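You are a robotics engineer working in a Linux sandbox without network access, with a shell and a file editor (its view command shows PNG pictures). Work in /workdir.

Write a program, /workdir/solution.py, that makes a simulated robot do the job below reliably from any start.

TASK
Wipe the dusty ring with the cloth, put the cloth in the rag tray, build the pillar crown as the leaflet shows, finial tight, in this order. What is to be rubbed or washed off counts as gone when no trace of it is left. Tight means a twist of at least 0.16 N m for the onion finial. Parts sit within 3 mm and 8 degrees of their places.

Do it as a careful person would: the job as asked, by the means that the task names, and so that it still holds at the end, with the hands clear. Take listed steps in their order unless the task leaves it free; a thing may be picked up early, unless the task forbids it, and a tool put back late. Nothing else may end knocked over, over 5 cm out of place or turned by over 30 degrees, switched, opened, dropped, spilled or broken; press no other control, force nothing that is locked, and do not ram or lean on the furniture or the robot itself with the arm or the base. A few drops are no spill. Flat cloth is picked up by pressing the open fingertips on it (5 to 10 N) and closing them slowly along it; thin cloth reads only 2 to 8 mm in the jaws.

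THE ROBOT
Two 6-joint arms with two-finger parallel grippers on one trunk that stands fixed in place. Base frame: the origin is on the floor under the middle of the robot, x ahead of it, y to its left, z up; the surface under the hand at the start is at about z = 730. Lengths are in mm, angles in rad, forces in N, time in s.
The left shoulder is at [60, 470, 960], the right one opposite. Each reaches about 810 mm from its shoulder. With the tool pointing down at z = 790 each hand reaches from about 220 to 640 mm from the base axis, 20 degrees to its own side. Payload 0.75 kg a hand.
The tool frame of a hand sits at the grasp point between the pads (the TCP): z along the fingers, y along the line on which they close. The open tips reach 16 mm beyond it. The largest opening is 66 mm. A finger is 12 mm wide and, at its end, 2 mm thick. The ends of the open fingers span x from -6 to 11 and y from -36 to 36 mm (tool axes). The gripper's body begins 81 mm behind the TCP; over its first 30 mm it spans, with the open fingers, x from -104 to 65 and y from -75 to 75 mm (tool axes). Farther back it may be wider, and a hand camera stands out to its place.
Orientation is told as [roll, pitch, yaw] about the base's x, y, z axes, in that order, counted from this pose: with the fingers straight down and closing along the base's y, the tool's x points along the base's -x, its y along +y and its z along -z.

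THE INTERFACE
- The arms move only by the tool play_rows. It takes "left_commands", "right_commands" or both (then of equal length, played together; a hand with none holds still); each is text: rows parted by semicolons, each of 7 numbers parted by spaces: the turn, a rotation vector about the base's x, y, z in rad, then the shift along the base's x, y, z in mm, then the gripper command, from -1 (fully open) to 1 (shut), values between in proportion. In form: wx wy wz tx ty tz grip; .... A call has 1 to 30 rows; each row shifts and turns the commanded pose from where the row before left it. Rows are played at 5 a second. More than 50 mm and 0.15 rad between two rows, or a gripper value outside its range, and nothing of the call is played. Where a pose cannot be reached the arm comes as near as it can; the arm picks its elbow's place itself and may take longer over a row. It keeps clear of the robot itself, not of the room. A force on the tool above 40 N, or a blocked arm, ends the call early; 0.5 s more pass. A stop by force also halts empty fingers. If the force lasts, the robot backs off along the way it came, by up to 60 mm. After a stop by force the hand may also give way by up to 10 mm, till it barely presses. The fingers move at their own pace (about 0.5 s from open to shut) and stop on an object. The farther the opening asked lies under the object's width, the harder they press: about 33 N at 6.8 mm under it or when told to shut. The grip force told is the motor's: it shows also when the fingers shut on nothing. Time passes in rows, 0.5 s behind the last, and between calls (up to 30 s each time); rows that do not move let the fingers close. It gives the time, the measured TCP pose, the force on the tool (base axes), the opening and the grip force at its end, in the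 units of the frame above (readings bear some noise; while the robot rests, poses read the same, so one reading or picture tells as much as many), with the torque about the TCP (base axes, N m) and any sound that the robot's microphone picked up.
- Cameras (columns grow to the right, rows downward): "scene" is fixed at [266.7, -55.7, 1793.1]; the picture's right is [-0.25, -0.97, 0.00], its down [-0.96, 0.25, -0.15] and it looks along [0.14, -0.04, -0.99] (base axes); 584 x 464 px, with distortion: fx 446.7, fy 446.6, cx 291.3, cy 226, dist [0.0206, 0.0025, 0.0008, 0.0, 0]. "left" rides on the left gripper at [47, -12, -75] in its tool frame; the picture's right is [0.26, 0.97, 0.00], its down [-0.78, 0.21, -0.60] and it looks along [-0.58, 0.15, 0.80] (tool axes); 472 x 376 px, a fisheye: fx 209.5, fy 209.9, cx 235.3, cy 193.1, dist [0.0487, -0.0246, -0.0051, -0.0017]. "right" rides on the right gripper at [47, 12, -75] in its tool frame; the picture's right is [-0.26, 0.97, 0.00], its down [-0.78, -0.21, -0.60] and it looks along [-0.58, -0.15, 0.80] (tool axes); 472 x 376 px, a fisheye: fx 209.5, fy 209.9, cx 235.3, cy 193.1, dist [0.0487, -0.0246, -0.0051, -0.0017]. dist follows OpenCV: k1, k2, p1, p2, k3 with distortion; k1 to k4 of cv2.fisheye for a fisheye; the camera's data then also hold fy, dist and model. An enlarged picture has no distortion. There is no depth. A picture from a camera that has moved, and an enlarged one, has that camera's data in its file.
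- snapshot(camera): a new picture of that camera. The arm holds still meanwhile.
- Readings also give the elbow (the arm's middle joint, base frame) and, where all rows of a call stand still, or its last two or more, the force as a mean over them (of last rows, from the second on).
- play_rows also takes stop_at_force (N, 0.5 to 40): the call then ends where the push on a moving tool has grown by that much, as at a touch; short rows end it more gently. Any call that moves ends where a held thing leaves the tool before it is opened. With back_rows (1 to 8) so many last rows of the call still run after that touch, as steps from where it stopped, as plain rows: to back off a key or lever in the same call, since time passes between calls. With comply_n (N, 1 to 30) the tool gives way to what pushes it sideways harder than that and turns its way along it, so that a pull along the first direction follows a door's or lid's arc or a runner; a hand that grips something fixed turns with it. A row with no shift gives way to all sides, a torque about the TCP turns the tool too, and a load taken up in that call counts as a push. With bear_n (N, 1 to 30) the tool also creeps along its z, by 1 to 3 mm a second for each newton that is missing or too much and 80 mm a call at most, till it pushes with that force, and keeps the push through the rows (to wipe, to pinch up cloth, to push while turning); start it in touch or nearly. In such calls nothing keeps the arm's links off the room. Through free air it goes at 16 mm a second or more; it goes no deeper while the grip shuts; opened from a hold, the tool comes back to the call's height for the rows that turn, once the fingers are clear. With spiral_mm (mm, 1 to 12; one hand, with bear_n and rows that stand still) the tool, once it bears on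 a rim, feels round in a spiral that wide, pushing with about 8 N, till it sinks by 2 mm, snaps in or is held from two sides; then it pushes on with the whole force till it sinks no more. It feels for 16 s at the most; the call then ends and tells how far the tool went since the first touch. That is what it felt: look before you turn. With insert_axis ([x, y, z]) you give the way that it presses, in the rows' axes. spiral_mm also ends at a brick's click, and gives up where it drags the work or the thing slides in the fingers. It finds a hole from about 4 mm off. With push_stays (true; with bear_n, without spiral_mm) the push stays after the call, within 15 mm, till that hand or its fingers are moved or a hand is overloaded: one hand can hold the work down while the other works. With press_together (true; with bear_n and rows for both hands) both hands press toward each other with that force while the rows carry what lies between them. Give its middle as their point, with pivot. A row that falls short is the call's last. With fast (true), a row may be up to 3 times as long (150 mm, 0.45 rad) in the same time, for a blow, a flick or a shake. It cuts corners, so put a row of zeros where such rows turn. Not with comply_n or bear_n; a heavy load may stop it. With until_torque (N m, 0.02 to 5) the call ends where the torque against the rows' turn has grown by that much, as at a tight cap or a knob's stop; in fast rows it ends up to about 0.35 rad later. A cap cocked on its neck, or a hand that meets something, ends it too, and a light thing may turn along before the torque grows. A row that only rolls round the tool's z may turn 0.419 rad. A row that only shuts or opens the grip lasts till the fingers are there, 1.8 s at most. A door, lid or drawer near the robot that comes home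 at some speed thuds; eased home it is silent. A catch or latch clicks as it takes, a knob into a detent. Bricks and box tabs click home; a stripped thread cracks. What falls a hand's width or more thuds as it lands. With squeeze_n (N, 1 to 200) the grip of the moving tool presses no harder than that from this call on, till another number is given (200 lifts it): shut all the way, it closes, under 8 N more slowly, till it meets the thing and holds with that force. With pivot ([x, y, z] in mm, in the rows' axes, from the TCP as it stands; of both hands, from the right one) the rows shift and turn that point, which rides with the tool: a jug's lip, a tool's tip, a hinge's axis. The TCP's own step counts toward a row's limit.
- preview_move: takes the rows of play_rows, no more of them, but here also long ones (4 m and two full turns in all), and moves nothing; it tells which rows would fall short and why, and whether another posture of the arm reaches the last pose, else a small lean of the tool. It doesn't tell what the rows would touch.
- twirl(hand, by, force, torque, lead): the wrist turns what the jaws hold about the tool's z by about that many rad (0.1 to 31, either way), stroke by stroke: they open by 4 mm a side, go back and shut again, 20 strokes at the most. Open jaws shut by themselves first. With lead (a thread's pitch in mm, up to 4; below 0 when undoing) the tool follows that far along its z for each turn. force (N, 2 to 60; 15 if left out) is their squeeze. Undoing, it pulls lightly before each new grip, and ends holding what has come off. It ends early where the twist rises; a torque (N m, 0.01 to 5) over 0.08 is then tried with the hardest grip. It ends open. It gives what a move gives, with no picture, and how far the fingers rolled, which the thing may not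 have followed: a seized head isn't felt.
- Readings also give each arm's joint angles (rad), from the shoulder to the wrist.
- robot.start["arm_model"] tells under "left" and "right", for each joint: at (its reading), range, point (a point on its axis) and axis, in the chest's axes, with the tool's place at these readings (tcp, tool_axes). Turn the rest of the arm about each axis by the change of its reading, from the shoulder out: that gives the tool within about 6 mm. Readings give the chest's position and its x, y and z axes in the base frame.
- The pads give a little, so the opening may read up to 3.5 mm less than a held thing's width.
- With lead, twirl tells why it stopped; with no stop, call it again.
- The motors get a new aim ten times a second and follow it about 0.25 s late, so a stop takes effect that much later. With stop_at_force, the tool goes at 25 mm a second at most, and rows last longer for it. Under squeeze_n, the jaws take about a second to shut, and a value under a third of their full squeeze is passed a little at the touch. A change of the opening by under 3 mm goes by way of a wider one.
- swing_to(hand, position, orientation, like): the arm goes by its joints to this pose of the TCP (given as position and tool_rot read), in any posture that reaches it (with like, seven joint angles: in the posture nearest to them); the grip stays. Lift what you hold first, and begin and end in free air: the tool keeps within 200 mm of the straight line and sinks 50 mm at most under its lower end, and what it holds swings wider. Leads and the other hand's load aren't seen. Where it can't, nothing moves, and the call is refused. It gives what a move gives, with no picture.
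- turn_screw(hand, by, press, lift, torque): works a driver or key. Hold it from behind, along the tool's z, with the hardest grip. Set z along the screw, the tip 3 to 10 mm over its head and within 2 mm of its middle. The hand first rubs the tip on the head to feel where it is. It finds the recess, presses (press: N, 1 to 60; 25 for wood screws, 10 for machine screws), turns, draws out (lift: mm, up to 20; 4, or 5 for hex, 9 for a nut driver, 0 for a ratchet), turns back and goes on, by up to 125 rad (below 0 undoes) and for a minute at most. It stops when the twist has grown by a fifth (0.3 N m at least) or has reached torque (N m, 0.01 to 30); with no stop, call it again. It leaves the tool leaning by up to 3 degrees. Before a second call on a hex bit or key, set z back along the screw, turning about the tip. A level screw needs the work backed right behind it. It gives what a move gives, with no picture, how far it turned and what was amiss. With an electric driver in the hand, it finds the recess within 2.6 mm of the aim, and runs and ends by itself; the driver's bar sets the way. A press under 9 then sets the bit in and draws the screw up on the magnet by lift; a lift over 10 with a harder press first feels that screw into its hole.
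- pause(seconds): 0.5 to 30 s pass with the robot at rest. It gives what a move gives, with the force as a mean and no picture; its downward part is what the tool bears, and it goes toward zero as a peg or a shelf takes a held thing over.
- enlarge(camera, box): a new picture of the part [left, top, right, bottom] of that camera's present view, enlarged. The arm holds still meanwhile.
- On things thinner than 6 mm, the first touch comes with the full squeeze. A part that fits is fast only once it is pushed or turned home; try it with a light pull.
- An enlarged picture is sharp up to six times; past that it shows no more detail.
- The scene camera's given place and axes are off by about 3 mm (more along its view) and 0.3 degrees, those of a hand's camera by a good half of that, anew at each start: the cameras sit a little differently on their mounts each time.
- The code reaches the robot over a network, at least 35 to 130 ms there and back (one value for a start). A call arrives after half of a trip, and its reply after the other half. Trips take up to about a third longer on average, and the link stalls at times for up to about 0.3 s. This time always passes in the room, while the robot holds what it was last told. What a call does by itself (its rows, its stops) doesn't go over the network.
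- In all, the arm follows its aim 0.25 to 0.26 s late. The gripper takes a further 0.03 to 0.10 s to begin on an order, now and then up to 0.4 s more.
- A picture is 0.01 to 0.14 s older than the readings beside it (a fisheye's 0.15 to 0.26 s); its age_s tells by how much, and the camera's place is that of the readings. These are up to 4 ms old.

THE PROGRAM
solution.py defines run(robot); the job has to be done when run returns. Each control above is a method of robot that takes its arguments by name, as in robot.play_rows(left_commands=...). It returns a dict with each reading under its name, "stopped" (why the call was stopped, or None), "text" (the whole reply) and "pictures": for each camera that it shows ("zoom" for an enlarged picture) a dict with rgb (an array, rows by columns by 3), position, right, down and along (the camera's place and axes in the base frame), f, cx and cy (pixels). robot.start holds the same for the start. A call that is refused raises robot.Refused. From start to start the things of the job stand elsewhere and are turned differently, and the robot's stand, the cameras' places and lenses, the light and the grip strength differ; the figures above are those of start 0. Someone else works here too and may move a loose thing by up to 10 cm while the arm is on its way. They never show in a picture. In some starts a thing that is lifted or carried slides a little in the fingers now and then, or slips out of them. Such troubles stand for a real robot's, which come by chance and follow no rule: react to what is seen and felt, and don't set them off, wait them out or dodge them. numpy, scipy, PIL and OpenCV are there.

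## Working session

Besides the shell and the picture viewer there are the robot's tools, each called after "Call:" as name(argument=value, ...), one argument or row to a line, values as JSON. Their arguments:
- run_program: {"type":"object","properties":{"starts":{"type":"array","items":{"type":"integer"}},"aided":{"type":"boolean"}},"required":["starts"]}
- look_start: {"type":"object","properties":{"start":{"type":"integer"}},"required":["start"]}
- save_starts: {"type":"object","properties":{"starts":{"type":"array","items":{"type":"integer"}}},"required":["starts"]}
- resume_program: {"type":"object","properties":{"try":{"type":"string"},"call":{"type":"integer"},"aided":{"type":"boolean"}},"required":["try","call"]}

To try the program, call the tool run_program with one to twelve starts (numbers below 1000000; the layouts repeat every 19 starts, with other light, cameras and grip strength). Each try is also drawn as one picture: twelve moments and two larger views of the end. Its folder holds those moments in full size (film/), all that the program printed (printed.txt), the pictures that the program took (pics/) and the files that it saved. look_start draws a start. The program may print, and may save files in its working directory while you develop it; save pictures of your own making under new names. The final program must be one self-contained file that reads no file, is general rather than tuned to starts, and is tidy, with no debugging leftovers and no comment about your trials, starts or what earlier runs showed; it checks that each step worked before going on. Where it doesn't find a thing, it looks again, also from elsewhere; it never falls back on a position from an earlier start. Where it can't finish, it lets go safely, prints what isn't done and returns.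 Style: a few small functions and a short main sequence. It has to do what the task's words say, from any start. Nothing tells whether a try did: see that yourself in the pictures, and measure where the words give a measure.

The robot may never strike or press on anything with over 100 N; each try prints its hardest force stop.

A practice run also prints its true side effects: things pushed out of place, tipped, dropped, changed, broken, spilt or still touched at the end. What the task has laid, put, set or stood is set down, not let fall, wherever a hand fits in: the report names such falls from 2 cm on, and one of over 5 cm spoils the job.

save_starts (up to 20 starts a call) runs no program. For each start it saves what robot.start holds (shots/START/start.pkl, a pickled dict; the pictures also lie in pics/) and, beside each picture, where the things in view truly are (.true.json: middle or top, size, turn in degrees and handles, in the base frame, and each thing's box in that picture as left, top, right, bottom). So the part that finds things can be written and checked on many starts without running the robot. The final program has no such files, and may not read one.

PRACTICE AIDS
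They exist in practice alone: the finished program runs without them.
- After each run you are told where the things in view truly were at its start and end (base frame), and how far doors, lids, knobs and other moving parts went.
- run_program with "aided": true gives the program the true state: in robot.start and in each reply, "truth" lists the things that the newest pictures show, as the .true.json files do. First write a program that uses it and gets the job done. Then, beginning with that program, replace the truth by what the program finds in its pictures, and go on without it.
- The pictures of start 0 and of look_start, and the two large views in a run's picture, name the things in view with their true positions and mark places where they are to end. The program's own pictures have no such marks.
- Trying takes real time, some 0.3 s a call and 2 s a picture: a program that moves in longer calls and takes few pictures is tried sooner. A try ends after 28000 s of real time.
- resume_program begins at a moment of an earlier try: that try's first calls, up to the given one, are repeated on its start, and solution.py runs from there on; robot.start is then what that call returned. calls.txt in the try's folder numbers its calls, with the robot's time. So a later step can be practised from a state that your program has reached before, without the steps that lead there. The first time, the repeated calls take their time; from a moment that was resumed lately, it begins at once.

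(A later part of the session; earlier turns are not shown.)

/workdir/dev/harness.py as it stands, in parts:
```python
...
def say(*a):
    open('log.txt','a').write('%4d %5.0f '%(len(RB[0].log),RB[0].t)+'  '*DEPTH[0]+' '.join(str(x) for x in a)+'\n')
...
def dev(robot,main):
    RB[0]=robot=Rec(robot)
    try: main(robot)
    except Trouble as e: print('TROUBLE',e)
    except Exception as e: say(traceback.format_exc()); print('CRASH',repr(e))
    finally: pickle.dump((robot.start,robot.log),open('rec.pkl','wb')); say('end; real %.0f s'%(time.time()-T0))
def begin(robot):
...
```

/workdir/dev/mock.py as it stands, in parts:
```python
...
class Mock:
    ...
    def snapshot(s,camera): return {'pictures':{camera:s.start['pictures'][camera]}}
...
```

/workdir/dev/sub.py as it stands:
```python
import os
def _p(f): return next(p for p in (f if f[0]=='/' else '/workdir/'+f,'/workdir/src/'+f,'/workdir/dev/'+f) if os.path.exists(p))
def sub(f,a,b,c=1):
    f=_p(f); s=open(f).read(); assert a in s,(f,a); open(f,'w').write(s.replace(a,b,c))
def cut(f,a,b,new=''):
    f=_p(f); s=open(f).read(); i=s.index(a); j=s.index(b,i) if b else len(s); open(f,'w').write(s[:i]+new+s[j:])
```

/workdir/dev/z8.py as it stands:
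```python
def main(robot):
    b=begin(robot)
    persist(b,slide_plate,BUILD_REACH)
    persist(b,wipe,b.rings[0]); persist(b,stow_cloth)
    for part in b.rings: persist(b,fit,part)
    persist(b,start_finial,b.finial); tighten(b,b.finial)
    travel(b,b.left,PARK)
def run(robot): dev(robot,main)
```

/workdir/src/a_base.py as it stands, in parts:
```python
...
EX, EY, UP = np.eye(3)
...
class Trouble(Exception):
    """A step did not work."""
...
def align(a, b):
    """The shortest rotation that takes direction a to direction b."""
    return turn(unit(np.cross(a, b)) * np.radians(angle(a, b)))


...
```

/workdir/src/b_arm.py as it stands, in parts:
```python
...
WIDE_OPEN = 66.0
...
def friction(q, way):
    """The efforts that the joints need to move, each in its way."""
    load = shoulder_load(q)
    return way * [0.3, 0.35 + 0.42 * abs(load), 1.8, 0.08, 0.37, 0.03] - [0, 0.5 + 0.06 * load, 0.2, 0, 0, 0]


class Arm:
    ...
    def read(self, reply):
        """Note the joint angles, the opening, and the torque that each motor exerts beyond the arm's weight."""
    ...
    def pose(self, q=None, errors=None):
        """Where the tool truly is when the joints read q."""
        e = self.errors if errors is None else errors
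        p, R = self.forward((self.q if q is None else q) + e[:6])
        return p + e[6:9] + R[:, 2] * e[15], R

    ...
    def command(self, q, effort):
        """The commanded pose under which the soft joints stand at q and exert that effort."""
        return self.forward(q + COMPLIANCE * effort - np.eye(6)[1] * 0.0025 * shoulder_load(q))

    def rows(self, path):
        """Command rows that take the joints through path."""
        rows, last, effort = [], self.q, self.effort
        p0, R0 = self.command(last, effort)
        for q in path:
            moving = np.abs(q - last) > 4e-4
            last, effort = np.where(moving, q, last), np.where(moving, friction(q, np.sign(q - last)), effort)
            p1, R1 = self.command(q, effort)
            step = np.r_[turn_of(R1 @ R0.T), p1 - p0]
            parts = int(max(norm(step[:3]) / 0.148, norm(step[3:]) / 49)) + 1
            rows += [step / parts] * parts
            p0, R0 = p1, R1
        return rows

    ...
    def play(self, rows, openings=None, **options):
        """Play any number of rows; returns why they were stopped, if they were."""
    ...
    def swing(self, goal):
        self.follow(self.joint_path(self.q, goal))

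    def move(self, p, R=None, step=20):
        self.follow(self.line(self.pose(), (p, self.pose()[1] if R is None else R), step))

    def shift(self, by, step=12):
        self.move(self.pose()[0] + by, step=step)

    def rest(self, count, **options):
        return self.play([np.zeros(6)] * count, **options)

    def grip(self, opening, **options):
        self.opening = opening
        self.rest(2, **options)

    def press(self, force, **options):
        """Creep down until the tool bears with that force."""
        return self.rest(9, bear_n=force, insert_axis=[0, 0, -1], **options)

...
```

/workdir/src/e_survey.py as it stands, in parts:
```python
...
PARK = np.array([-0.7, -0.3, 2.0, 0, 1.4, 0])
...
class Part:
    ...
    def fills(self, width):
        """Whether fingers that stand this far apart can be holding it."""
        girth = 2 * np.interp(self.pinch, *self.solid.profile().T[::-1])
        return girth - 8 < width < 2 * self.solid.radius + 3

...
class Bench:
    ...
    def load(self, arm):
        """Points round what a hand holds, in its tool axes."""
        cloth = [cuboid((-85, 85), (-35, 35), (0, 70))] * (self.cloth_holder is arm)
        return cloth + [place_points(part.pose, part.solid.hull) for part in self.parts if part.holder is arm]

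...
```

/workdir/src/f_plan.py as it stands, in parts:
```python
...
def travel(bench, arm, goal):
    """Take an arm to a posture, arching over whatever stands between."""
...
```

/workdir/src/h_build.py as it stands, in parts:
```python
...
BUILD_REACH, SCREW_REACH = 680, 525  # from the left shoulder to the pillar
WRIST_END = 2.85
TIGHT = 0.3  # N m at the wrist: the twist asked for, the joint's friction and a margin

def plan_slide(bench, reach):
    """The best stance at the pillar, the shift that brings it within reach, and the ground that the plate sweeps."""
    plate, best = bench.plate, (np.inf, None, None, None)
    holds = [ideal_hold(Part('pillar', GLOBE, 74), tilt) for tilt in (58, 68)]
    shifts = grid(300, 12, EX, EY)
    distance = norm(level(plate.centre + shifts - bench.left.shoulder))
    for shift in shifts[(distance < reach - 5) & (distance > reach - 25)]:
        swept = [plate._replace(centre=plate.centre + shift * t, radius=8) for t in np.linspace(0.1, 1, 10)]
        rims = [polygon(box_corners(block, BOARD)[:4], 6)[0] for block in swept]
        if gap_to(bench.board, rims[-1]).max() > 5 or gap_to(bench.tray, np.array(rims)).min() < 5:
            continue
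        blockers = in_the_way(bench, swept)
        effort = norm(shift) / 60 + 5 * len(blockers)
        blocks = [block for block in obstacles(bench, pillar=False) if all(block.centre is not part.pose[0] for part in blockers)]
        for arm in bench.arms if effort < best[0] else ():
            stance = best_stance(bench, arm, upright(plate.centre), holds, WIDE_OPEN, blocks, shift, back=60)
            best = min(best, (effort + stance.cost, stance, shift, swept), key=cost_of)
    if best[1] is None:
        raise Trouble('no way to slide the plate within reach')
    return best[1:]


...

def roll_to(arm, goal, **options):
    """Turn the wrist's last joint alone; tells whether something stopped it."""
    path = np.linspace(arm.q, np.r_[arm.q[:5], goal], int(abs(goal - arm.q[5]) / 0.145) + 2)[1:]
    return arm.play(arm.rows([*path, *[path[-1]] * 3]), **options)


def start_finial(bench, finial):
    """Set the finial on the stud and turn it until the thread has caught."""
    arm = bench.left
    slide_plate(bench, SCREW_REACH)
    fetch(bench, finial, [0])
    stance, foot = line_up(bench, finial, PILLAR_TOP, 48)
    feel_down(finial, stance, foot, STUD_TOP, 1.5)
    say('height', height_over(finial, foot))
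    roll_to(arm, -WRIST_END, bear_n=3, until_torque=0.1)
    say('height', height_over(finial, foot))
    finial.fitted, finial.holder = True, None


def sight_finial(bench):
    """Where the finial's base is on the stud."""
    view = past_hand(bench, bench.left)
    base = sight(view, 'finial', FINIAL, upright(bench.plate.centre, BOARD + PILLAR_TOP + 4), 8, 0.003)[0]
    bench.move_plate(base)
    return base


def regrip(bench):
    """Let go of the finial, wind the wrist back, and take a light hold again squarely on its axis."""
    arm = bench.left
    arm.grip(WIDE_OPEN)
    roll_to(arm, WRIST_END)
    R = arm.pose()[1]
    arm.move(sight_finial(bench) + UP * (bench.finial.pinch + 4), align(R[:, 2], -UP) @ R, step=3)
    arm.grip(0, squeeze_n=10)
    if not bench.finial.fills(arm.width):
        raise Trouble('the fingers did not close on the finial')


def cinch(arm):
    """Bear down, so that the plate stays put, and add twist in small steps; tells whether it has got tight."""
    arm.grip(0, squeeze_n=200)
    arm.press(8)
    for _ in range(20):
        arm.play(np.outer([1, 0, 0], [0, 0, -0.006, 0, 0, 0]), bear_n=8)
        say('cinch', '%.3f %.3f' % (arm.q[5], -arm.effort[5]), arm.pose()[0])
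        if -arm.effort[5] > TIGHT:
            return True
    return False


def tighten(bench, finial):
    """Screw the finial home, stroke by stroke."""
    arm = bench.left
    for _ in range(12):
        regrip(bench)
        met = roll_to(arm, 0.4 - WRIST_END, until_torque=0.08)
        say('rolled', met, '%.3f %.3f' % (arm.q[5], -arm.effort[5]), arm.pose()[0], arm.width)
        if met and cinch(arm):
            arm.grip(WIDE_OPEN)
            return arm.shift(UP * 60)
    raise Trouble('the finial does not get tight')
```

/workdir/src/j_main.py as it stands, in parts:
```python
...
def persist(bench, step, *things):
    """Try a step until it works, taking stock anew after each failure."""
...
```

```bash
cd /workdir
python3 - <<'E'
exec(open('/workdir/dev/sub.py').read())
sub('b_arm.py','''    def rows(self, path):
        """Command rows that take the joints through path."""
        rows, last, effort = [], self.q, self.effort
        p0, R0 = self.command(last, effort)
''','''    def rows(self, path, slack=False):
        """Command rows that take the joints through path; with slack, those that stay are eased."""
        rows, last, effort = [], self.q, friction(self.q, np.zeros(6)) if slack else self.effort
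        p0, R0 = self.command(last, self.effort)
''')
cut('h_build.py','def roll_to(arm','def start_finial','''def roll_to(arm, goal, **options):
    """Turn the wrist's last joint alone; tells whether something stopped it."""
    path = np.linspace(arm.q, np.r_[arm.q[:5], goal], int(abs(goal - arm.q[5]) / 0.145) + 2)
    return arm.play(arm.rows(path, slack=True), **options)


''')
cut('h_build.py','def regrip(',None,'''def regrip(bench):
    """Let go of the finial, wind the wrist back, and take a light hold again squarely on its axis."""
    arm = bench.left
    arm.grip(WIDE_OPEN)
    roll_to(arm, STROKE)
    arm.rest(3)
    R = arm.pose()[1]
    arm.move(sight_finial(bench) + UP * 29, align(R[:, 2], -UP) @ R, step=3)
    arm.grip(0, squeeze_n=14)
    if not bench.finial.fills(arm.width):
        raise Trouble('the fingers did not close on the finial')


def cinch(arm):
    """Bear on the finial's flange, so that the plate stays put, and turn in small steps; returns the twist reached."""
    arm.press(10)
    arm.grip(0, squeeze_n=200)
    twists = []
    while len(twists) < 3 or len(twists) < 16 and np.mean(twists[-3:]) < 2.1 * TIGHT:
        arm.play(np.outer([1, 0, 0], [0, 0, -0.02, 0, 0, 0]), bear_n=10)
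        twists.append(-arm.effort[5])
        say('cinch', '%.3f %.3f' % (arm.q[5], -arm.effort[5]), arm.pose()[0])
    return np.mean(twists[-4:]) - ROLL_FRICTION


def tighten(bench, finial):
    """Screw the finial home, stroke by stroke."""
    arm = bench.left
    for _ in range(14):
        regrip(bench)
        met = roll_to(arm, -STROKE, until_torque=0.08)
        say('rolled', met, '%.3f %.3f' % (arm.q[5], -arm.effort[5]), arm.pose()[0], arm.width)
        if met and cinch(arm) > TIGHT:
            arm.grip(WIDE_OPEN)
            return arm.shift(UP * 60)
    raise Trouble('the finial does not get tight')

''')
cut('h_build.py','WRIST_END = 2.85','\n\ndef plan_slide','STROKE = 2.0  # rad either way of the wrist\'s middle\nTIGHT, ROLL_FRICTION = 0.16, 0.06  # N m\n')
sub('h_build.py','roll_to(arm, -WRIST_END, bear_n=3','roll_to(arm, -2.8, bear_n=3')
E
cat > dev/z7.py <<'E'
def main(robot):
    b=begin(robot); a=b.left
    def T(): 
        robot.snapshot(camera='left'); say('TRUTH',[(t['name'][:8],t['centre'],t['yaw']) for t in robot.truth if 'centre' in t and ('plate' in t['name'] or 'finial' in t['name'])])
    global cinch
    c=cinch
    def cinch(a):
        T(); r=c(a); T(); return r
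    start_finial(b,b.finial); T(); tighten(b,b.finial)
    T(); a.shift(-UP*45); regrip(b); a.press(10); a.grip(0,squeeze_n=200); T()
    for k in range(26):
        a.play(np.outer([1,0,0],[0,0,0.03,0,0,0]),bear_n=10); say('undo','%.3f %.3f'%(a.q[5],a.effort[5]))
    T()
    for X in (.1,.16,.2,.25,.3):
        a.play(a.rows([a.q],slack=True)*1+[np.zeros(6)]*2); e=a.effort[5]
        s=a.play(np.outer([1]*29,[0,0,-0.02,0,0,0]),bear_n=10,until_torque=X); say('until',X,'from %.3f'%-e,s,'%.3f %.3f'%(a.q[5],-a.effort[5]))
        for k in range(4):
            a.play(np.outer([1,0,0],[0,0,-0.01,0,0,0]),bear_n=10); say('redo','%.3f %.3f'%(a.q[5],-a.effort[5]))
        T()
    a.grip(WIDE_OPEN); a.shift(UP*60)
    travel(b,b.left,PARK)
def run(robot): dev(robot,main)
E
dev/mk.sh dev/harness.py dev/z8.py; python3 dev/mock.py 14 2>&1 | tail; dev/mk.sh dev/harness.py dev/z7.py;  grep -h "move" runs/036_start*/log.txt | grep -v "fit\|zoom" | grep -v "9[0-9][0-9]\.[0-9]\] err" | cut -c1-130 | head -50
```

```text
14 t 520 calls 280 cpu 61 relays 1 low {}
  44   113       move l [581.  228.3 860.9] err [ 0.1  1.3 -1.3] calls 1 E [-0.4  1.9  2.  -0.1 -0.5 -0.1] w 65.9
  47   116       move l [581.5 228.8 783.6] err [-1.3  1.1 -0.9] calls 1 E [ 0.   2.8 -1.3 -0.1 -0.4 -0.1] w 65.9
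  49   120       move l [581.5 227.5 812.8] err [-0.2 -0.8  0.1] calls 1 E [ 0.2 -4.7 -2.3  0.1  0.3  0.1] w 39.6
  56   132       move l [526.4 333.9 787.4] err [ 0.3  0.1 -1.4] calls 1 E [-0.1  2.2  1.7  0.2 -0.4  0. ] w 39.6
  59   138       move l [526.3 334.2 873.2] err [1.  0.2 2.5] calls 1 E [-0.3 -4.2 -2.5 -0.1  0.4  0. ] w 65.6
  62   144     move l [525.3 329.9 853.6] err [-0.9  0.1  0.6] calls 1 E [-0.1  2.5  2.   0.1 -0.5  0.1] w 65.6
  65   148     move l [525.6 329.8 776.8] err [-0.7  0.2 -0.5] calls 1 E [ 0.1  2.4  2.   0.1 -0.5  0.1] w 65.6
  67   151     move l [524.6 330.1 805.9] err [ 1.7 -1.1  4.3] calls 1 E [ 0.2 -4.8 -2.8 -0.   0.5 -0. ] w 37.7
  43   113         move l [409.9 131.  789.4] err [-0.2  1.2 -1.2] calls 1 E [ 0.3  2.7  1.7  0.1 -0.5  0. ] w 54.4
  46   116         move l [410.  130.6 763.6] err [-0.8 -0.2  1.6] calls 1 E [ 0.3  2.7 -0.2  0.1 -0.4  0. ] w 54.4
  48   119         move l [409.4 129.3 794.5] err [ 1.  -0.6  0.9] calls 1 E [ 0.  -4.4 -1.   0.  -0.3  0. ] w 34.6
  55   132         move l [517.  350.7 768.6] err [-1.  -0.7  0.3] calls 1 E [ 0.4  2.4  1.3  0.1 -0.4  0.1] w 34.6
  58   137         move l [516.9 349.2 803.4] err [ 0.2 -0.4  0. ] calls 1 E [ 0.1 -4.1 -2.7 -0.   0.4  0. ] w 54.6
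  62   149     move l [479.   64.6 824.3] err [-0.7 -1.2 -1.4] calls 1 E [-0.7  2.5 -1.9 -0.1 -0.4 -0.1] w 65.7
  63   151     move l [515.2  77.8 824.3] err [-0.5  1.  -0.7] calls 1 E [-0.5  2.6 -1.8 -0.1 -0.4 -0.1] w 65.7
  65   156     move l [443.2 125.9 823.7] err [ 2.7 -2.7  0.9] calls 1 E [ 0.9 -4.8  2.  -0.  -0.4 -0. ] w 21.8
  67   160     move l [392.6 104.7 844.6] err [1.8 0.1 0.8] calls 1 E [ 0.5 -4.1  1.2  0.1  0.4  0.1] w 65.9
  72   179       move r [ 572.7 -119.   861.5] err [1.2 0.9 5.5] calls 1 E [ 0.5 -3.6  1.6 -0.  -0.4 -0. ] w 66.0
  75   183       move r [ 572.3 -118.9  785.4] err [-2.2 -1.7  0.9] calls 1 E [ 0.2  2.7 -0.6  0.1 -0.4  0.1] w 66.0
  77   186       move r [ 570.2 -119.9  816.2] err [-0.4  1.6  2.7] calls 1 E [-0.4 -4.9 -2.6 -0.1  0.4 -0.1] w 39.9
  83   194       move r [319.5  46.4 789. ] err [ 1.5 -1.5 -2.9] calls 1 E [ 0.   2.2 -1.6 -0.1  0.4 -0.1] w 39.9
  86   200       move r [322.   47.6 875.5] err [0.2 2.1 6. ] calls 1 E [ 0.2 -3.7 -0.8 -0.1  0.4 -0. ] w 66.0
  90   217     move l [321.8  49.8 855.5] err [ 0.4  0.6 -1.1] calls 1 E [-0.2  2.6 -1.8 -0.1 -0.4 -0. ] w 65.9
  93   220     move l [322.2  50.  777.9] err [ 1.1 -1.   1.2] calls 1 E [ 0.   2.7  2.3 -0.  -0.4  0. ] w 65.9
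  95   224     move l [323.5  49.5 808.6] err [ 0.9 -0.9  1.6] calls 1 E [ 0.3 -5.1 -2.2 -0.   0.4  0. ] w 37.8
 143   376   move l [432.5 126.2 917. ] err [ 0.5 -0.7  1.4] calls 1 E [ 0.1 -3.6  1.9  0.1 -0.4  0. ] w 65.7
 185   477   move l [430.6 129.7 964. ] err [ 0.  -0.6  4.3] calls 1 E [ 0.  -4.2 -2.8  0.1  0.4  0. ] w 66.0
  47   113     move l [541.3 202.8 824.3] err [-1.1 -0.6 -4. ] calls 1 E [-0.7  2.4 -1.3 -0.1 -0.4 -0. ] w 65.9
  48   115     move l [574.6 222.1 824.3] err [-1.2 -1.6 -2.1] calls 1 E [-0.6  2.2 -1.5 -0.1 -0.4 -0.1] w 65.9
  50   120     move l [514.6 220.5 822.3] err [ 1.6  1.8 -0. ] calls 1 E [ 1.8 -5.5  1.  -0.   0.3 -0.1] w 24.4
  52   123     move l [467.4 192.3 847. ] err [ 1.9  1.3 -0.1] calls 1 E [ 0.6 -3.9  1.1  0.1  0.4  0.1] w 65.5
  57   141       move r [606.8 -49.8 863. ] err [-0.1  1.9  0.4] calls 1 E [ 0.2  2.7 -0.9  0.1 -0.2  0.1] w 65.8
  60   145       move r [606.6 -49.6 786.2] err [-1.2 -0.1 -0.2] calls 1 E [ 0.5  3.1 -0.7 -0.1 -0.5 -0.1] w 65.8
  62   148       move r [606.2 -48.  816.6] err [ 0.7  0.4 -1.7] calls 1 E [ 0.3 -5.8 -2.  -0.   0.4 -0. ] w 39.2
  68   155       move r [375.5  83.2 787.7] err [-0.8 -1.1 -2.4] calls 1 E [ 0.2  2.4  1.5 -0.1 -0.5 -0.1] w 39.2
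  71   162       move r [376.   83.8 877.1] err [ -5.1  -4.8 -17.6] calls 1 E [ 0.3 -4.6 -2.3  0.   0.4  0. ] w 65.7
  76   180     move l [378.9  86.5 853.2] err [-0.4 -1.8 -0.1] calls 1 E [ 0.2  2.4  1.7  0.1 -0.4  0.1] w 65.5
  79   184     move l [379.3  86.8 775.8] err [-1.3 -0.4 -2.3] calls 1 E [-0.2  2.5  1.6 -0.1 -0.4 -0. ] w 65.5
  81   187     move l [378.   86.9 803. ] err [ 2.2 -2.4  6.8] calls 1 E [ 0.  -4.6 -2.4 -0.1  0.4 -0. ] w 36.3
 113   282   move l [514.4 225.8 920. ] err [ 0.8  0.2 -0.2] calls 1 E [ 0.3 -3.5  1.1 -0.1 -0.3  0. ] w 65.9
 137   369   move l [509.8 230.5 917. ] err [1.  0.3 1.6] calls 1 E [ 0.4 -3.6  1.1 -0.1 -0.3  0. ] w 66.3
```

```bash
cd /workdir; for s in 14 4 5; do grep -B5 -m1 "height" runs/036_start$s/log.txt | cut -c1-150; done
```

```text
  73   156    zoom q0.48 [467.2 143.4 742.7] moved [ 0.1 -0.4  1.9] lean [0.2 0.1] vs true [-5.5 -0.4  1.2] tilt 0
  74   161   move l [467.6 144.4 942.8] err [-0.3  0.3  1.9] calls 1 E [-0.3 -4.   1.3  0.1 -0.4 -0. ] w 37.7
  75   163   move l [467.6 144.4 935.8] err [ 0.5 -0.2 -2.6] calls 1 E [ 0.3  2.   1.7 -0.1 -0.4  0. ] w 37.7
  76   165   move l [467.5 144.4 928.8] err [-0.2  0.5  1. ] calls 1 E [ 0.3 -4.1  1.3  0.1 -0.4  0. ] w 37.7
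  77   167   press 5 {} went [ 0.3 -0.5 -9.9] E [ 0.2 -1.5  2.4 -0.1 -0.7  0. ] w 37.8 []
  77   167   height 144.10060068723965
 101   227    zoom q0.47 [443.5 123.9 741.9] moved [-0.3 -0.2 -1.8] lean [0.2 0.1] vs true [11.8 -3.   0.4] tilt 0
 102   232   move l [443.3 122.7 943.3] err [ 1.  -0.8 -1. ] calls 1 E [-0.3 -4.3  1.5  0.1 -0.4 -0. ] w 37.8
 103   234   move l [443.2 122.7 936.3] err [-1.5  0.1 -1.9] calls 1 E [ 0.3  1.6  1.9 -0.1 -0.4 -0. ] w 37.8
 104   236   move l [443.2 122.7 929.3] err [ 0.6 -0.2 -1.5] calls 1 E [-0.3  2.3  2.   0.1 -0.4  0.1] w 37.8
 105   238   press 5 {} went [ 0.  -0.6 -6.4] E [-0.3  3.8  3.   0.1 -0.  -0. ] w 37.8 []
 105   238   height 145.17224731878127
  87   191    zoom q0.47 [518.8 223.6 742.6] moved [ 0.7  0.1 -0.9] lean [-0.   0.1] vs true [2.7 6.7 1.1] tilt 0
  88   196   move l [517.4 223.5 939.3] err [ 0.6 -0.8 -3.9] calls 1 E [-0.2 -4.2  0.9 -0.  -0.3 -0. ] w 36.3
  89   198   move l [517.4 223.5 932.3] err [0.4 0.7 2.5] calls 1 E [ 0.1 -3.9  1.  -0.1 -0.4  0. ] w 36.3
  90   199   move l [517.4 223.5 925.3] err [-2.1  0.2 -3.2] calls 1 E [ 0.1  1.6  0.1  0.1  0.4 -0. ] w 36.3
  91   202   press 5 {} went [ 2.9 -0.  -5. ] E [ 0.2  3.9  2.3 -0.1 -0.4  0. ] w 36.4 []
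  91   202   height 144.89365355116342
```

Call:
run_program(
  starts=[14,4,5],
  aided=true,
)

```text
start 14: the program ran to its end; ended at 593 s after 305 calls; force stops 0; side effects: crown finial is still touched; picture: runs/037_start14/film.png
truly, at the start (base frame, mm): cloth middle [502.0, -261.0, 741.0]; dusty ring middle [470.0, 262.0, 754.0], turned 160.0 degrees; rag tray top [333.0, -30.0, 746.0], turned -90.0 degrees; pillar plate middle [473.0, 144.0, 816.0], turned 83.0 degrees; brass band middle [333.0, 110.0, 750.0], turned -20.0 degrees; ribbed globe middle [447.0, 425.0, 764.0], turned 32.0 degrees; brass band middle [342.0, 305.0, 750.0], turned -70.0 degrees; bright ring middle [549.0, 397.0, 754.0], turned 154.0 degrees; onion finial middle [592.0, 229.0, 775.0], turned -90.0 degrees; rag tray middle [333.0, -30.0, 754.0], turned -90.0 degrees; green job board middle [413.0, 160.0, 736.0], turned -90.0 degrees
truly, at the end (base frame, mm): cloth middle [502.0, -261.0, 741.0]; dusty ring middle [471.0, 261.0, 754.0], turned 160.0 degrees; rag tray top [334.0, -31.0, 746.0], turned -90.0 degrees; pillar plate middle [469.0, 138.0, 816.0], turned 10.0 degrees; brass band middle [334.0, 109.0, 750.0], turned -20.0 degrees; ribbed globe middle [448.0, 424.0, 764.0], turned 32.0 degrees; brass band middle [343.0, 304.0, 750.0], turned -71.0 degrees; bright ring middle [550.0, 396.0, 754.0], turned 154.0 degrees; onion finial middle [469.0, 138.0, 912.0], turned 56.0 degrees; green job board middle [414.0, 159.0, 736.0], turned -90.0 degrees; rag tray middle [334.0, -31.0, 754.0], turned -90.0 degrees; leaflet middle [779.0, 143.0, 863.0], turned -90.0 degrees
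TROUBLE the finial does not get tight

start 4: the program ran to its end; ended at 134 s after 50 calls; force stops 0; side effects: none; picture: runs/037_start4/film.png
truly, at the start (base frame, mm): cloth middle [502.0, -311.0, 741.0]; dusty ring middle [431.0, 264.0, 754.0], turned -17.0 degrees; rag tray top [333.0, -80.0, 746.0], turned -90.0 degrees; pillar plate middle [503.0, 80.0, 816.0], turned -90.0 degrees; brass band middle [400.0, 136.0, 750.0], turned 57.0 degrees; ribbed globe middle [327.0, 145.0, 764.0], turned -154.0 degrees; brass band middle [561.0, 302.0, 750.0], turned 165.0 degrees; bright ring middle [347.0, 318.0, 754.0], turned -165.0 degrees; onion finial middle [563.0, -113.0, 775.0], turned -12.0 degrees; rag tray middle [333.0, -80.0, 754.0], turned -90.0 degrees; green job board middle [413.0, 110.0, 736.0], turned -90.0 degrees
truly, at the end (base frame, mm): cloth middle [502.0, -311.0, 741.0]; dusty ring middle [431.0, 264.0, 754.0], turned -17.0 degrees; rag tray top [333.0, -80.0, 746.0], turned -90.0 degrees; pillar plate middle [503.0, 80.0, 816.0], turned -90.0 degrees; brass band middle [404.0, 134.0, 750.0], turned 55.0 degrees; ribbed globe middle [327.0, 145.0, 764.0], turned -154.0 degrees; brass band middle [561.0, 302.0, 750.0], turned 165.0 degrees; bright ring middle [347.0, 318.0, 754.0], turned -165.0 degrees; onion finial middle [563.0, -113.0, 775.0], turned -12.0 degrees; green job board middle [413.0, 110.0, 736.0], turned -90.0 degrees; rag tray middle [333.0, -80.0, 754.0], turned -90.0 degrees; leaflet middle [766.0, 132.0, 863.0], turned -92.0 degrees
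TROUBLE stopped in row 6 (left hand): the held thing left the tool; the commanded pose is now the measured one

start 5: the program ran to its end; ended at 544 s after 192 calls; force stops 0; side effects: crown finial is still touched; picture: runs/037_start5/film.png
truly, at the start (base frame, mm): cloth middle [552.0, -311.0, 741.0]; dusty ring middle [558.0, 65.0, 754.0], turned -15.0 degrees; rag tray top [451.0, -90.0, 746.0], turned -81.0 degrees; pillar plate middle [574.0, 216.0, 816.0], turned -95.0 degrees; brass band middle [303.0, 80.0, 750.0], turned -56.0 degrees; ribbed globe middle [404.0, 175.0, 764.0], turned -178.0 degrees; brass band middle [545.0, 338.0, 750.0], turned 72.0 degrees; bright ring middle [332.0, 272.0, 754.0], turned 61.0 degrees; onion finial middle [608.0, -55.0, 775.0], turned -97.0 degrees; green job board middle [457.0, 84.0, 736.0], turned -90.0 degrees; rag tray middle [451.0, -90.0, 754.0], turned -81.0 degrees
truly, at the end (base frame, mm): cloth middle [552.0, -311.0, 741.0]; dusty ring middle [558.0, 65.0, 754.0], turned -15.0 degrees; rag tray top [451.0, -90.0, 746.0], turned -81.0 degrees; pillar plate middle [508.0, 280.0, 816.0], turned -23.0 degrees; brass band middle [303.0, 80.0, 750.0], turned -56.0 degrees; ribbed globe middle [404.0, 175.0, 764.0], turned -178.0 degrees; brass band middle [588.0, 345.0, 750.0], turned 111.0 degrees; bright ring middle [332.0, 272.0, 754.0], turned 61.0 degrees; onion finial middle [508.0, 280.0, 912.0], turned -13.0 degrees; green job board middle [457.0, 84.0, 736.0], turned -90.0 degrees; leaflet middle [791.0, 123.0, 863.0], turned -95.0 degrees; rag tray middle [451.0, -90.0, 754.0], turned -81.0 degrees
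TROUBLE the finial does not get tight
```

```bash
cd /workdir; tail -12 runs/037_start4/log.txt | cut -c1-170; for s in 14 5; do echo "== $s"; sed -n '/height/,$p' runs/037_start$s/log.txt | grep -v "undo\|redo\|cinch\|STOP\|fit\|move l" | cut -c1-190 | sed 's/lean.*vs true//; s/calls 1//; s/(left hand).*one//' ; for k in cinch undo redo; do grep $k runs/037_start$s/log.txt | awk -v k=$k 'BEGIN{printf k": "}{printf $4"/"$5"/"$8" "}END{print ""}'; done; done
```

```text
  40    85       pick first band cost 1.9 left tilt 20 az 180
  43   124         fit r18h16 q0.55 [410.1 130.6 742.7] moved [-0.6 -4.1  0.2] lean [0.2 0. ] vs true [10.1 -5.4  0.7] tilt 0
  44   126         move l [410.3 130.6 789.3] err [ 0.5  1.3 -1.3] calls 1 E [ 0.2  2.5  2.   0.1 -0.5  0. ] w 54.7
  45   126         fit r18h16 q0.52 [410.4 130.9 743.1] moved [0.3 0.3 0.4] lean [0.5 0. ] vs true [10.4 -5.1  1.1] tilt 0
  46   126          zoom q0.54 [410.2 130.5 743. ] moved [-0.1 -0.4 -0.2] lean [0.4 0.1] vs true [10.3 -5.5  1. ] tilt 0
  47   129         move l [410.5 130.6 763.5] err [-0.9  0.6  0.9] calls 1 E [ 0.3  2.5 -1.4  0.1 -0.4  0. ] w 54.7
  49   132         STOP stopped in row 6 (left hand): the held thing left the tool; the commanded pose is now the measured one
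  50   134         TROUBLE stopped in row 6 (left hand): the held thing left the tool; the commanded pose is now the measured one
  50   134       TROUBLE stopped in row 6 (left hand): the held thing left the tool; the commanded pose is now the measured one
  50   134     TROUBLE stopped in row 6 (left hand): the held thing left the tool; the commanded pose is now the measured one
  50   134   TROUBLE stopped in row 6 (left hand): the held thing left the tool; the commanded pose is now the measured one
  50   134 end; real 117 s
== 14
  78   198   height 144.4777309530441
  79   201   height 143.63386894682628
  80   201 TRUTH [('pillar p', [471.0, 141.0, 816.0], 83.0), ('onion fi', [471.0, 141.0, 919.0], 28.0)]
  80   201 tighten finial
  89   221   rolled stopped in row 9  0.988 -0.054 [464.  140.1 920.1] 37.8
  90   221   TRUTH [('pillar p', [471.0, 141.0, 816.0], 83.0), ('onion fi', [471.0, 141.0, 919.0], -28.0)]
  91   224   press 10 {} went [ 1.1 -0.  -8.4] E [ 0.2  3.9  3.9 -0.1 -0.4 -0. ] w 35.8 []
 109   244   TRUTH [('pillar p', [471.0, 141.0, 816.0], 83.0), ('onion fi', [471.0, 141.0, 919.0], -44.0)]
 116   262   rolled None -1.984 0.092 [464.2 140.3 913.5] 35.9
 124   279   rolled stopped in row 7  1.347 -0.052 [461.9 139.2 919.2] 38.3
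 125   279   TRUTH [('pillar p', [469.0, 141.0, 816.0], 81.0), ('onion fi', [469.0, 141.0, 918.0], 51.0)]
 126   281   press 10 {} went [ 0.5 -0.3 -4.7] E [ 0.   4.5  4.1  0.  -0.5  0. ] w 36.6 []
 144   301   TRUTH [('pillar p', [470.0, 141.0, 816.0], 81.0), ('onion fi', [470.0, 140.0, 918.0], 36.0)]
 151   317   rolled None -1.993 0.140 [462.5 140.3 912.6] 36.4
 159   333   rolled stopped in row 5  1.527 -0.055 [461.7 138.9 915.4] 37.8
 160   333   TRUTH [('pillar p', [468.0, 141.0, 816.0], 80.0), ('onion fi', [468.0, 141.0, 917.0], 140.0)]
 161   336   press 10 {} went [ 0.4 -0.2 -2.3] E [ 0.2  4.4  3.9 -0.1 -0.5  0. ] w 37.2 []
 179   356   TRUTH [('pillar p', [469.0, 140.0, 816.0], 80.0), ('onion fi', [469.0, 140.0, 917.0], 122.0)]
 187   368   rolled stopped in row 6  1.592 -0.065 [462.9 138.7 914.5] 36.5
 188   368   TRUTH [('pillar p', [469.0, 140.0, 816.0], 80.0), ('onion fi', [469.0, 140.0, 917.0], 99.0)]
 189   371   press 10 {} went [ 0.4 -0.2 -1. ] E [ 0.2  4.9  4.7 -0.2 -0.6  0. ] w 36.5 []
 207   391   TRUTH [('pillar p', [470.0, 139.0, 816.0], 80.0), ('onion fi', [470.0, 139.0, 917.0], 82.0)]
 214   409   rolled None -1.984 0.135 [465.7 138.5 911.6] 36.6
 221   432   rolled None -1.991 0.088 [465.5 138.1 917. ] 37.9
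 228   456   rolled None -1.993 0.059 [464.8 137.8 911.8] 37.3
 235   480   rolled None -1.984 0.090 [463.3 137.8 915.2] 38.3
 243   496   rolled stopped in row 5  1.614 -0.071 [462.1 136.7 915. ] 38.9
 244   496   TRUTH [('pillar p', [469.0, 138.0, 816.0], 77.0), ('onion fi', [469.0, 138.0, 914.0], -130.0)]
 245   499   press 10 {} went [-0.1 -0.  -6.2] E [-0.   4.4  3.8 -0.1 -0.2 -0. ] w 37.1 []
 263   519   TRUTH [('pillar p', [469.0, 138.0, 816.0], 77.0), ('onion fi', [469.0, 138.0, 914.0], -149.0)]
 270   536   rolled None -1.990 0.046 [463.4 137.3 911.2] 36.7
 278   554   rolled stopped in row 7  1.232 -0.092 [461.6 135.8 911.7] 38.0
 279   554   TRUTH [('pillar p', [469.0, 138.0, 816.0], 75.0), ('onion fi', [469.0, 138.0, 913.0], -60.0)]
 280   556   press 10 {} went [ 0.7  0.1 -3.9] E [ 0.1  4.5  4.2  0.  -0.5 -0. ] w 37.4 []
 298   576   TRUTH [('pillar p', [470.0, 137.0, 816.0], 75.0), ('onion fi', [470.0, 137.0, 913.0], -78.0)]
 305   593   rolled None -1.974 0.306 [462.7 137.7 909.4] 37.6
 305   593   TROUBLE the finial does not get tight
 305   593 end; real 582 s
cinch: 0.983/0.054/911.4] 0.958/0.019/911.5] 0.941/0.091/911.5] 0.922/0.108/911.4] 0.901/0.074/911.4] 0.881/0.098/911.3] 0.859/0.111/911.3] 0.841/0.049/911.4] 0.822/0.093/911.3] 0.801/0.039/911.3] 0.782/0.063/911.6] 0.757/0.022/911.6] 0.737/0.079/911.5] 0.719/0.104/911.5] 0.695/0.032/911.5] 0.679/0.112/911.3] 1.339/0.114/914.4] 1.318/0.038/914.4] 1.292/0.070/914.3] 1.276/0.020/914.3] 1.253/0.064/914.3] 1.237/0.049/914.3] 1.213/0.073/914.3] 1.194/0.098/914.3] 1.169/0.084/914.3] 1.155/0.110/914.2] 1.133/0.044/914.2] 1.110/0.081/914.2] 1.093/0.063/914.2] 1.070/0.031/914.1] 1.047/0.088/914.2] 1.033/0.110/913.9] 1.522/0.119/913. 1.504/0.139/913. 1.482/0.100/912.9] 1.457/0.060/912.9] 1.431/0.068/912.9] 1.422/0.153/912.9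] 1.389/0.031/912.8] 1.377/0.081/912.9] 1.354/0.089/912.7] 1.333/0.105/912.7] 1.311/0.084/912.7] 1.292/0.141/912.7] 1.269/0.076/912.7] 1.258/0.106/912.7] 1.236/0.071/912.8] 1.215/0.067/912.7] 1.590/0.082/913.4] 1.566/0.092/913.4] 1.546/0.088/913.5] 1.522/0.029/913.3] 1.501/0.071/913.3] 1.480/0.077/913.3] 1.459/0.053/913.3] 1.445/0.058/913.3] 1.426/0.078/913.2] 1.403/0.078/913.2] 1.384/0.084/913.2] 1.363/0.047/913.2] 1.340/0.034/913.2] 1.319/0.068/913.2] 1.297/0.094/913.2] 1.285/0.070/913.2] 1.613/0.113/908.7] 1.588/0.055/908.7] 1.569/0.106/908.6] 1.546/0.062/908.7] 1.527/0.109/908.5] 1.506/0.079/908.5] 1.484/0.049/908.4] 1.468/0.078/908.4] 1.447/0.072/908.4] 1.426/0.058/908.4] 1.405/0.075/908.4] 1.384/0.048/908.4] 1.363/0.060/908.4] 1.342/0.085/908.4] 1.326/0.085/908.3] 1.304/0.082/908.2] 1.227/0.112/907.6] 1.203/0.028/907.7] 1.180/0.038/907.6] 1.154/0.048/907.6] 1.141/0.064/907.6] 1.121/0.062/907.7] 1.100/0.082/907.6] 1.079/0.083/907.5] 1.054/0.059/907.5] 1.042/0.048/907.5] 1.019/0.059/907.6] 0.995/0.071/907.6] 0.974/0.054/907.6] 0.958/0.039/907.7] 0.935/0.049/907.7] 0.916/0.040/907.6] 
undo: 
redo: 
== 5
  91   217   height 144.71716112703893
  92   221   height 143.24911091368972
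  93   221 TRUTH [('pillar p', [516.0, 216.0, 816.0], -95.0), ('onion fi', [516.0, 216.0, 919.0], 126.0)]
  93   221 tighten finial
 101   243   rolled None -1.997 0.112 [510.2 223.4 911.6] 35.6
 108   266   rolled None -1.984 0.069 [509.7 226.3 915.6] 37.2
 115   289   rolled None -1.984 0.108 [506.1 229.4 916. ] 37.2
 122   314   rolled None -1.993 0.085 [503.7 234.1 914.9] 37.5
 129   334   rolled None -1.986 0.113 [505.1 240.6 914.5] 37.8
 136   356   rolled None -1.990 0.090 [506.4 244.8 913.9] 37.0
 143   376   rolled None -1.991 0.097 [504.9 249.4 914.5] 38.2
 150   400   rolled None -1.986 0.096 [503.4 254.7 912.2] 37.0
 157   424   rolled None -1.983 0.090 [503.6 261.2 912.1] 37.6
 164   449   rolled None -1.970 0.346 [502.5 264.9 911.5] 37.0
 171   472   rolled None -1.967 0.373 [503.7 270.1 911.4] 37.2
 178   496   rolled None -1.977 0.279 [505.  275.3 911.6] 37.1
 185   520   rolled None -1.967 0.380 [503.5 278.6 910.7] 37.1
 192   544   rolled None -1.967 0.354 [507.2 286.1 904.1] 36.0
 192   544   TROUBLE the finial does not get tight
 192   544 end; real 476 s
cinch: 
undo: 
redo: 
```

```bash
cd /workdir; python3 - <<'E'
import pickle
s,log=pickle.load(open('runs/037_start4/rec.pkl','rb'))
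for i in (46,47,48,49):
    print(i,log[i][0],{k:str(v)[:420] for k,v in log[i][1].items()}); print([l for l in log[i][2]['text'].split('\n') if not l.startswith(('right','chest'))])
s,log=pickle.load(open('runs/036_start4/rec.pkl','rb'))
for i in (46,47): print([l for l in log[i][2]['text'].split('\n') if l.startswith(('left_pos','left_wid','left_fin'))])
s,log=pickle.load(open('runs/037_start5/rec.pkl','rb'))
for i,(n,k,o) in enumerate(log):
    if n=='snapshot' and i>90: print(i,[(t['centre'],t['yaw']) for t in o['truth'] if 'centre' in t and ('plate' in t['name'] or 'finial' in t['name'])])
E
```

```text
46 play_rows {'left_commands': '-0.00000 0.00208 -0.00346 -0.41912 -0.02612 -7.11497 -0.65758;-0.00813 -0.00968 -0.00031 3.12517 -2.98586 -3.53429 -0.65758;-0.00060 -0.00026 -0.00007 0.06026 -0.38127 -6.12136 -0.65758;-0.00060 -0.00025 -0.00008 0.05999 -0.38062 -6.12134 -0.65758;0.00000 0.00000 0.00000 0.00000 0.00000 0.00000 -0.65758;0.00000 0.00000 0.00000 0.00000 0.00000 0.00000 -0.65758;0.00000 0.00000 0.00000 0.00000 0.00000 0.00000 -0.65758'}
['t: 128.9', 'left_position: [398.2, 131.3, 763.9]', 'left_tool_rot: [0.033, -0.37, -3.086]', 'left_wrist_force: [-10.2, 8.9, 5.8]', 'left_mean force: [-13.15, 11.28, 5.19]', 'left_ft_torque: [0.28, 0.29, -0.14]', 'left_width: 54.7', 'left_finger_force: 0.1', 'left_joint angles: [0.675, 0.876, 0.0, 1.243, 0.281, 1.292, -2.52]', 'left_elbow: [269.2, 301.6, 1104.6]', "left joints allow a turn about the tool's z of: [0.524, -5.585]"]
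47 play_rows {'left_commands': '0.00000 0.00000 0.00000 0.00000 0.00000 0.00000 1.00000;0.00000 0.00000 0.00000 0.00000 0.00000 0.00000 1.00000'}
['t: 130.1', 'left_position: [398.7, 130.1, 763.6]', 'left_tool_rot: [0.042, -0.365, -3.093]', 'left_wrist_force: [-0.6, 2.7, 5.6]', 'left_mean force: [-4.21, 4.27, 5.79]', 'left_ft_torque: [0.21, 0.42, -0.15]', 'left_width: 34.9', 'left_finger_force: 26.8', 'left_joint angles: [0.675, 0.876, 0.0, 1.243, 0.283, 1.285, -2.527]', 'left_elbow: [269.2, 301.6, 1104.6]', "left joints allow a turn about the tool's z of: [0.524, -5.585]"]
48 play_rows {'left_commands': '-0.02481 -0.02868 -0.00385 4.36253 -3.62031 33.77013 1.00000;-0.00034 0.00037 -0.00083 -0.54428 0.36102 9.92997 1.00000;-0.00710 -0.00805 -0.00087 2.11731 -1.77714 12.44214 1.00000;0.00000 0.00000 0.00000 0.00000 0.00000 0.00000 1.00000;0.00000 0.00000 0.00000 0.00000 0.00000 0.00000 1.00000;0.00000 0.00000 0.00000 0.00000 0.00000 0.00000 1.00000'}
['t: 132.5', 'left_position: [401.1, 128.1, 799.2]', 'left_tool_rot: [0.052, -0.358, -3.105]', 'left_wrist_force: [-2.3, 1.5, -0.1]', 'left_mean force: [3.79, -2.52, -8.16]', 'left_ft_torque: [0.02, -0.14, 0.05]', 'left_width: 0.0', 'left_finger_force: 21.0', 'left_joint angles: [0.675, 0.813, 0.0, 1.23, 0.279, 1.347, -2.517]', 'left_elbow: [263.0, 309.6, 1123.5]', "left joints allow a turn about the tool's z of: [0.524, -5.585]", 'stopped in row 6 (left hand): the held thing left the tool; the commanded pose is now the measured one']
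49 play_rows {'left_commands': '0.00000 0.00000 0.00000 0.00000 0.00000 0.00000 1.00000;0.00000 0.00000 0.00000 0.00000 0.00000 0.00000 1.00000'}
['t: 133.5', 'left_position: [401.2, 128.1, 799.2]', 'left_tool_rot: [0.052, -0.358, -3.105]', 'left_wrist_force: [-2.5, 1.4, 0.4]', 'left_mean force: [-2.73, 1.83, 0.11]', 'left_ft_torque: [0.0, -0.12, -0.03]', 'left_width: 0.0', 'left_finger_force: 21.6', 'left_joint angles: [0.675, 0.813, 0.0, 1.23, 0.279, 1.347, -2.517]', 'left_elbow: [263.0, 309.6, 1123.5]', "left joints allow a turn about the tool's z of: [0.524, -5.585]"]
['left_position: [398.3, 129.3, 764.0]', 'left_width: 34.6', 'left_finger_force: 26.3']
['left_position: [398.9, 128.8, 795.0]', 'left_width: 34.6', 'left_finger_force: 27.0']
92 [([516.0, 216.0, 816.0], -95.0), ([516.0, 216.0, 919.0], 126.0)]
97 [([516.0, 216.0, 816.0], -95.0), ([516.0, 216.0, 919.0], 126.0)]
104 [([512.0, 217.0, 816.0], -97.0), ([512.0, 217.0, 918.0], -98.0)]
111 [([510.0, 219.0, 816.0], -102.0), ([510.0, 219.0, 918.0], 33.0)]
118 [([507.0, 223.0, 816.0], -105.0), ([507.0, 223.0, 917.0], 168.0)]
125 [([506.0, 228.0, 816.0], -114.0), ([506.0, 228.0, 916.0], -61.0)]
132 [([507.0, 235.0, 816.0], -123.0), ([507.0, 235.0, 915.0], 71.0)]
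139 [([507.0, 238.0, 816.0], -131.0), ([507.0, 238.0, 915.0], -157.0)]
146 [([506.0, 243.0, 816.0], -135.0), ([506.0, 243.0, 914.0], -25.0)]
153 [([505.0, 250.0, 816.0], -148.0), ([505.0, 250.0, 913.0], 109.0)]
160 [([505.0, 255.0, 816.0], -159.0), ([505.0, 255.0, 912.0], -119.0)]
167 [([503.0, 259.0, 816.0], 14.0), ([503.0, 259.0, 912.0], 29.0)]
174 [([506.0, 265.0, 816.0], 169.0), ([506.0, 265.0, 912.0], -179.0)]
181 [([505.0, 268.0, 816.0], -43.0), ([505.0, 268.0, 912.0], -31.0)]
188 [([508.0, 275.0, 816.0], 142.0), ([508.0, 275.0, 912.0], 152.0)]
```

```bash
cd /workdir
python3 - <<'E'
exec(open('/workdir/dev/sub.py').read())
sub('b_arm.py','''    def rows(self, path, slack=False):
        """Command rows that take the joints through path; with slack, those that stay are eased."""
        rows, last, effort = [], self.q, friction(self.q, np.zeros(6)) if slack else self.effort
''','''    def rows(self, path, slack=False):
        """Command rows that take the joints through path; with slack, those that stay put stop pushing."""
        rows, last, effort = [], self.q, friction(self.q, np.zeros(6)) if slack else self.effort
''')
cut('h_build.py','def roll_to(arm','def start_finial','''def roll_to(arm, goal, **options):
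    """Turn the wrist's last joint alone; tells whether it met with resistance."""
    arm.play(arm.rows([arm.q] * 3, slack=True))
    rows = arm.rows(np.linspace(arm.q, np.r_[arm.q[:5], goal], int(abs(goal - arm.q[5]) / 0.145) + 2)[1:])
    return any(arm.play(rows[first:first + 30], **options) or -arm.effort[5] > 0.2 for first in range(0, len(rows), 30))


''')
cut('h_build.py','def regrip(',None,'''def regrip(bench, squeeze):
    """Let go of the finial, wind the wrist back, and take hold again squarely on its axis."""
    arm = bench.left
    arm.grip(WIDE_OPEN)
    arm.swing(np.r_[arm.q[:5], WRIST_END])
    R = arm.pose()[1]
    arm.move(sight_finial(bench) + UP * (bench.finial.pinch + 2), align(R[:, 2], -UP) @ R, step=3)
    arm.grip(0, squeeze_n=squeeze)
    if not bench.finial.fills(arm.width):
        raise Trouble('the fingers did not close on the finial')


def cinch(bench):
    """Bear on the finial, so that the plate stays put, and turn it in small steps; returns the twist reached."""
    arm, twists = bench.left, []
    regrip(bench, 200)
    arm.press(10)
    while len(twists) < 4 or len(twists) < 24 and 0.4 * TIGHT < np.mean(twists[-3:]) < 1.9 * TIGHT:
        arm.play(np.outer([1, 0, 0], [0, 0, -0.04, 0, 0, 0]), bear_n=10)
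        twists.append(-arm.effort[5] - ROLL_FRICTION)
        say('cinch', '%.3f %.3f' % (arm.q[5], -arm.effort[5]), arm.pose()[0])
    return np.mean(twists[-4:])


def tighten(bench, finial):
    """Screw the finial home, stroke by stroke."""
    arm = bench.left
    for _ in range(12):
        regrip(bench, 10)
        met = roll_to(arm, -WRIST_END, until_torque=0.08)
        say('rolled', met, '%.3f %.3f' % (arm.q[5], -arm.effort[5]), arm.pose()[0], arm.width)
        if met and cinch(bench) > 1.15 * TIGHT:
            arm.grip(WIDE_OPEN)
            return arm.shift(UP * 60)
    raise Trouble('the finial does not get tight')

''')
sub('h_build.py',"STROKE = 2.0  # rad either way of the wrist's middle\n","WRIST_END = 2.85\n")
sub('h_build.py','roll_to(arm, -2.8, bear_n=3, until_torque=0.1)','roll_to(arm, -WRIST_END, bear_n=3, until_torque=0.1)')
sub('z7.py','start_finial(b,b.finial)','persist(b,start_finial,b.finial)')
sub('z7.py','regrip(b); a.press(10); a.grip(0,squeeze_n=200)','regrip(b,200); a.press(10)')
sub('z7.py','a.play(np.outer([1,0,0],[0,0,0.03,0,0,0]),bear_n=10)','a.play(np.outer([1,0,0],[0,0,0.04,0,0,0]),bear_n=10)')
sub('z7.py','T(); a.shift(-UP*45); regrip(b,200);','T(); a.shift(-UP*45); regrip(b,200); a.grip(WIDE_OPEN); a.swing(a.q-np.eye(6)[5]*1.5); a.grip(0);')
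sub('z7.py','[1]*29,[0,0,-0.02,0,0,0]','[1]*29,[0,0,-0.03,0,0,0]')
sub('z7.py','(.1,.16,.2,.25,.3)','(.1,.16,.22,.3)')
E
dev/mk.sh dev/harness.py dev/z8.py; python3 dev/mock.py 14 2>&1 | tail; dev/mk.sh dev/harness.py dev/z7.py
```

```text
14 t 471 calls 271 cpu 45 relays 1 low {}
```

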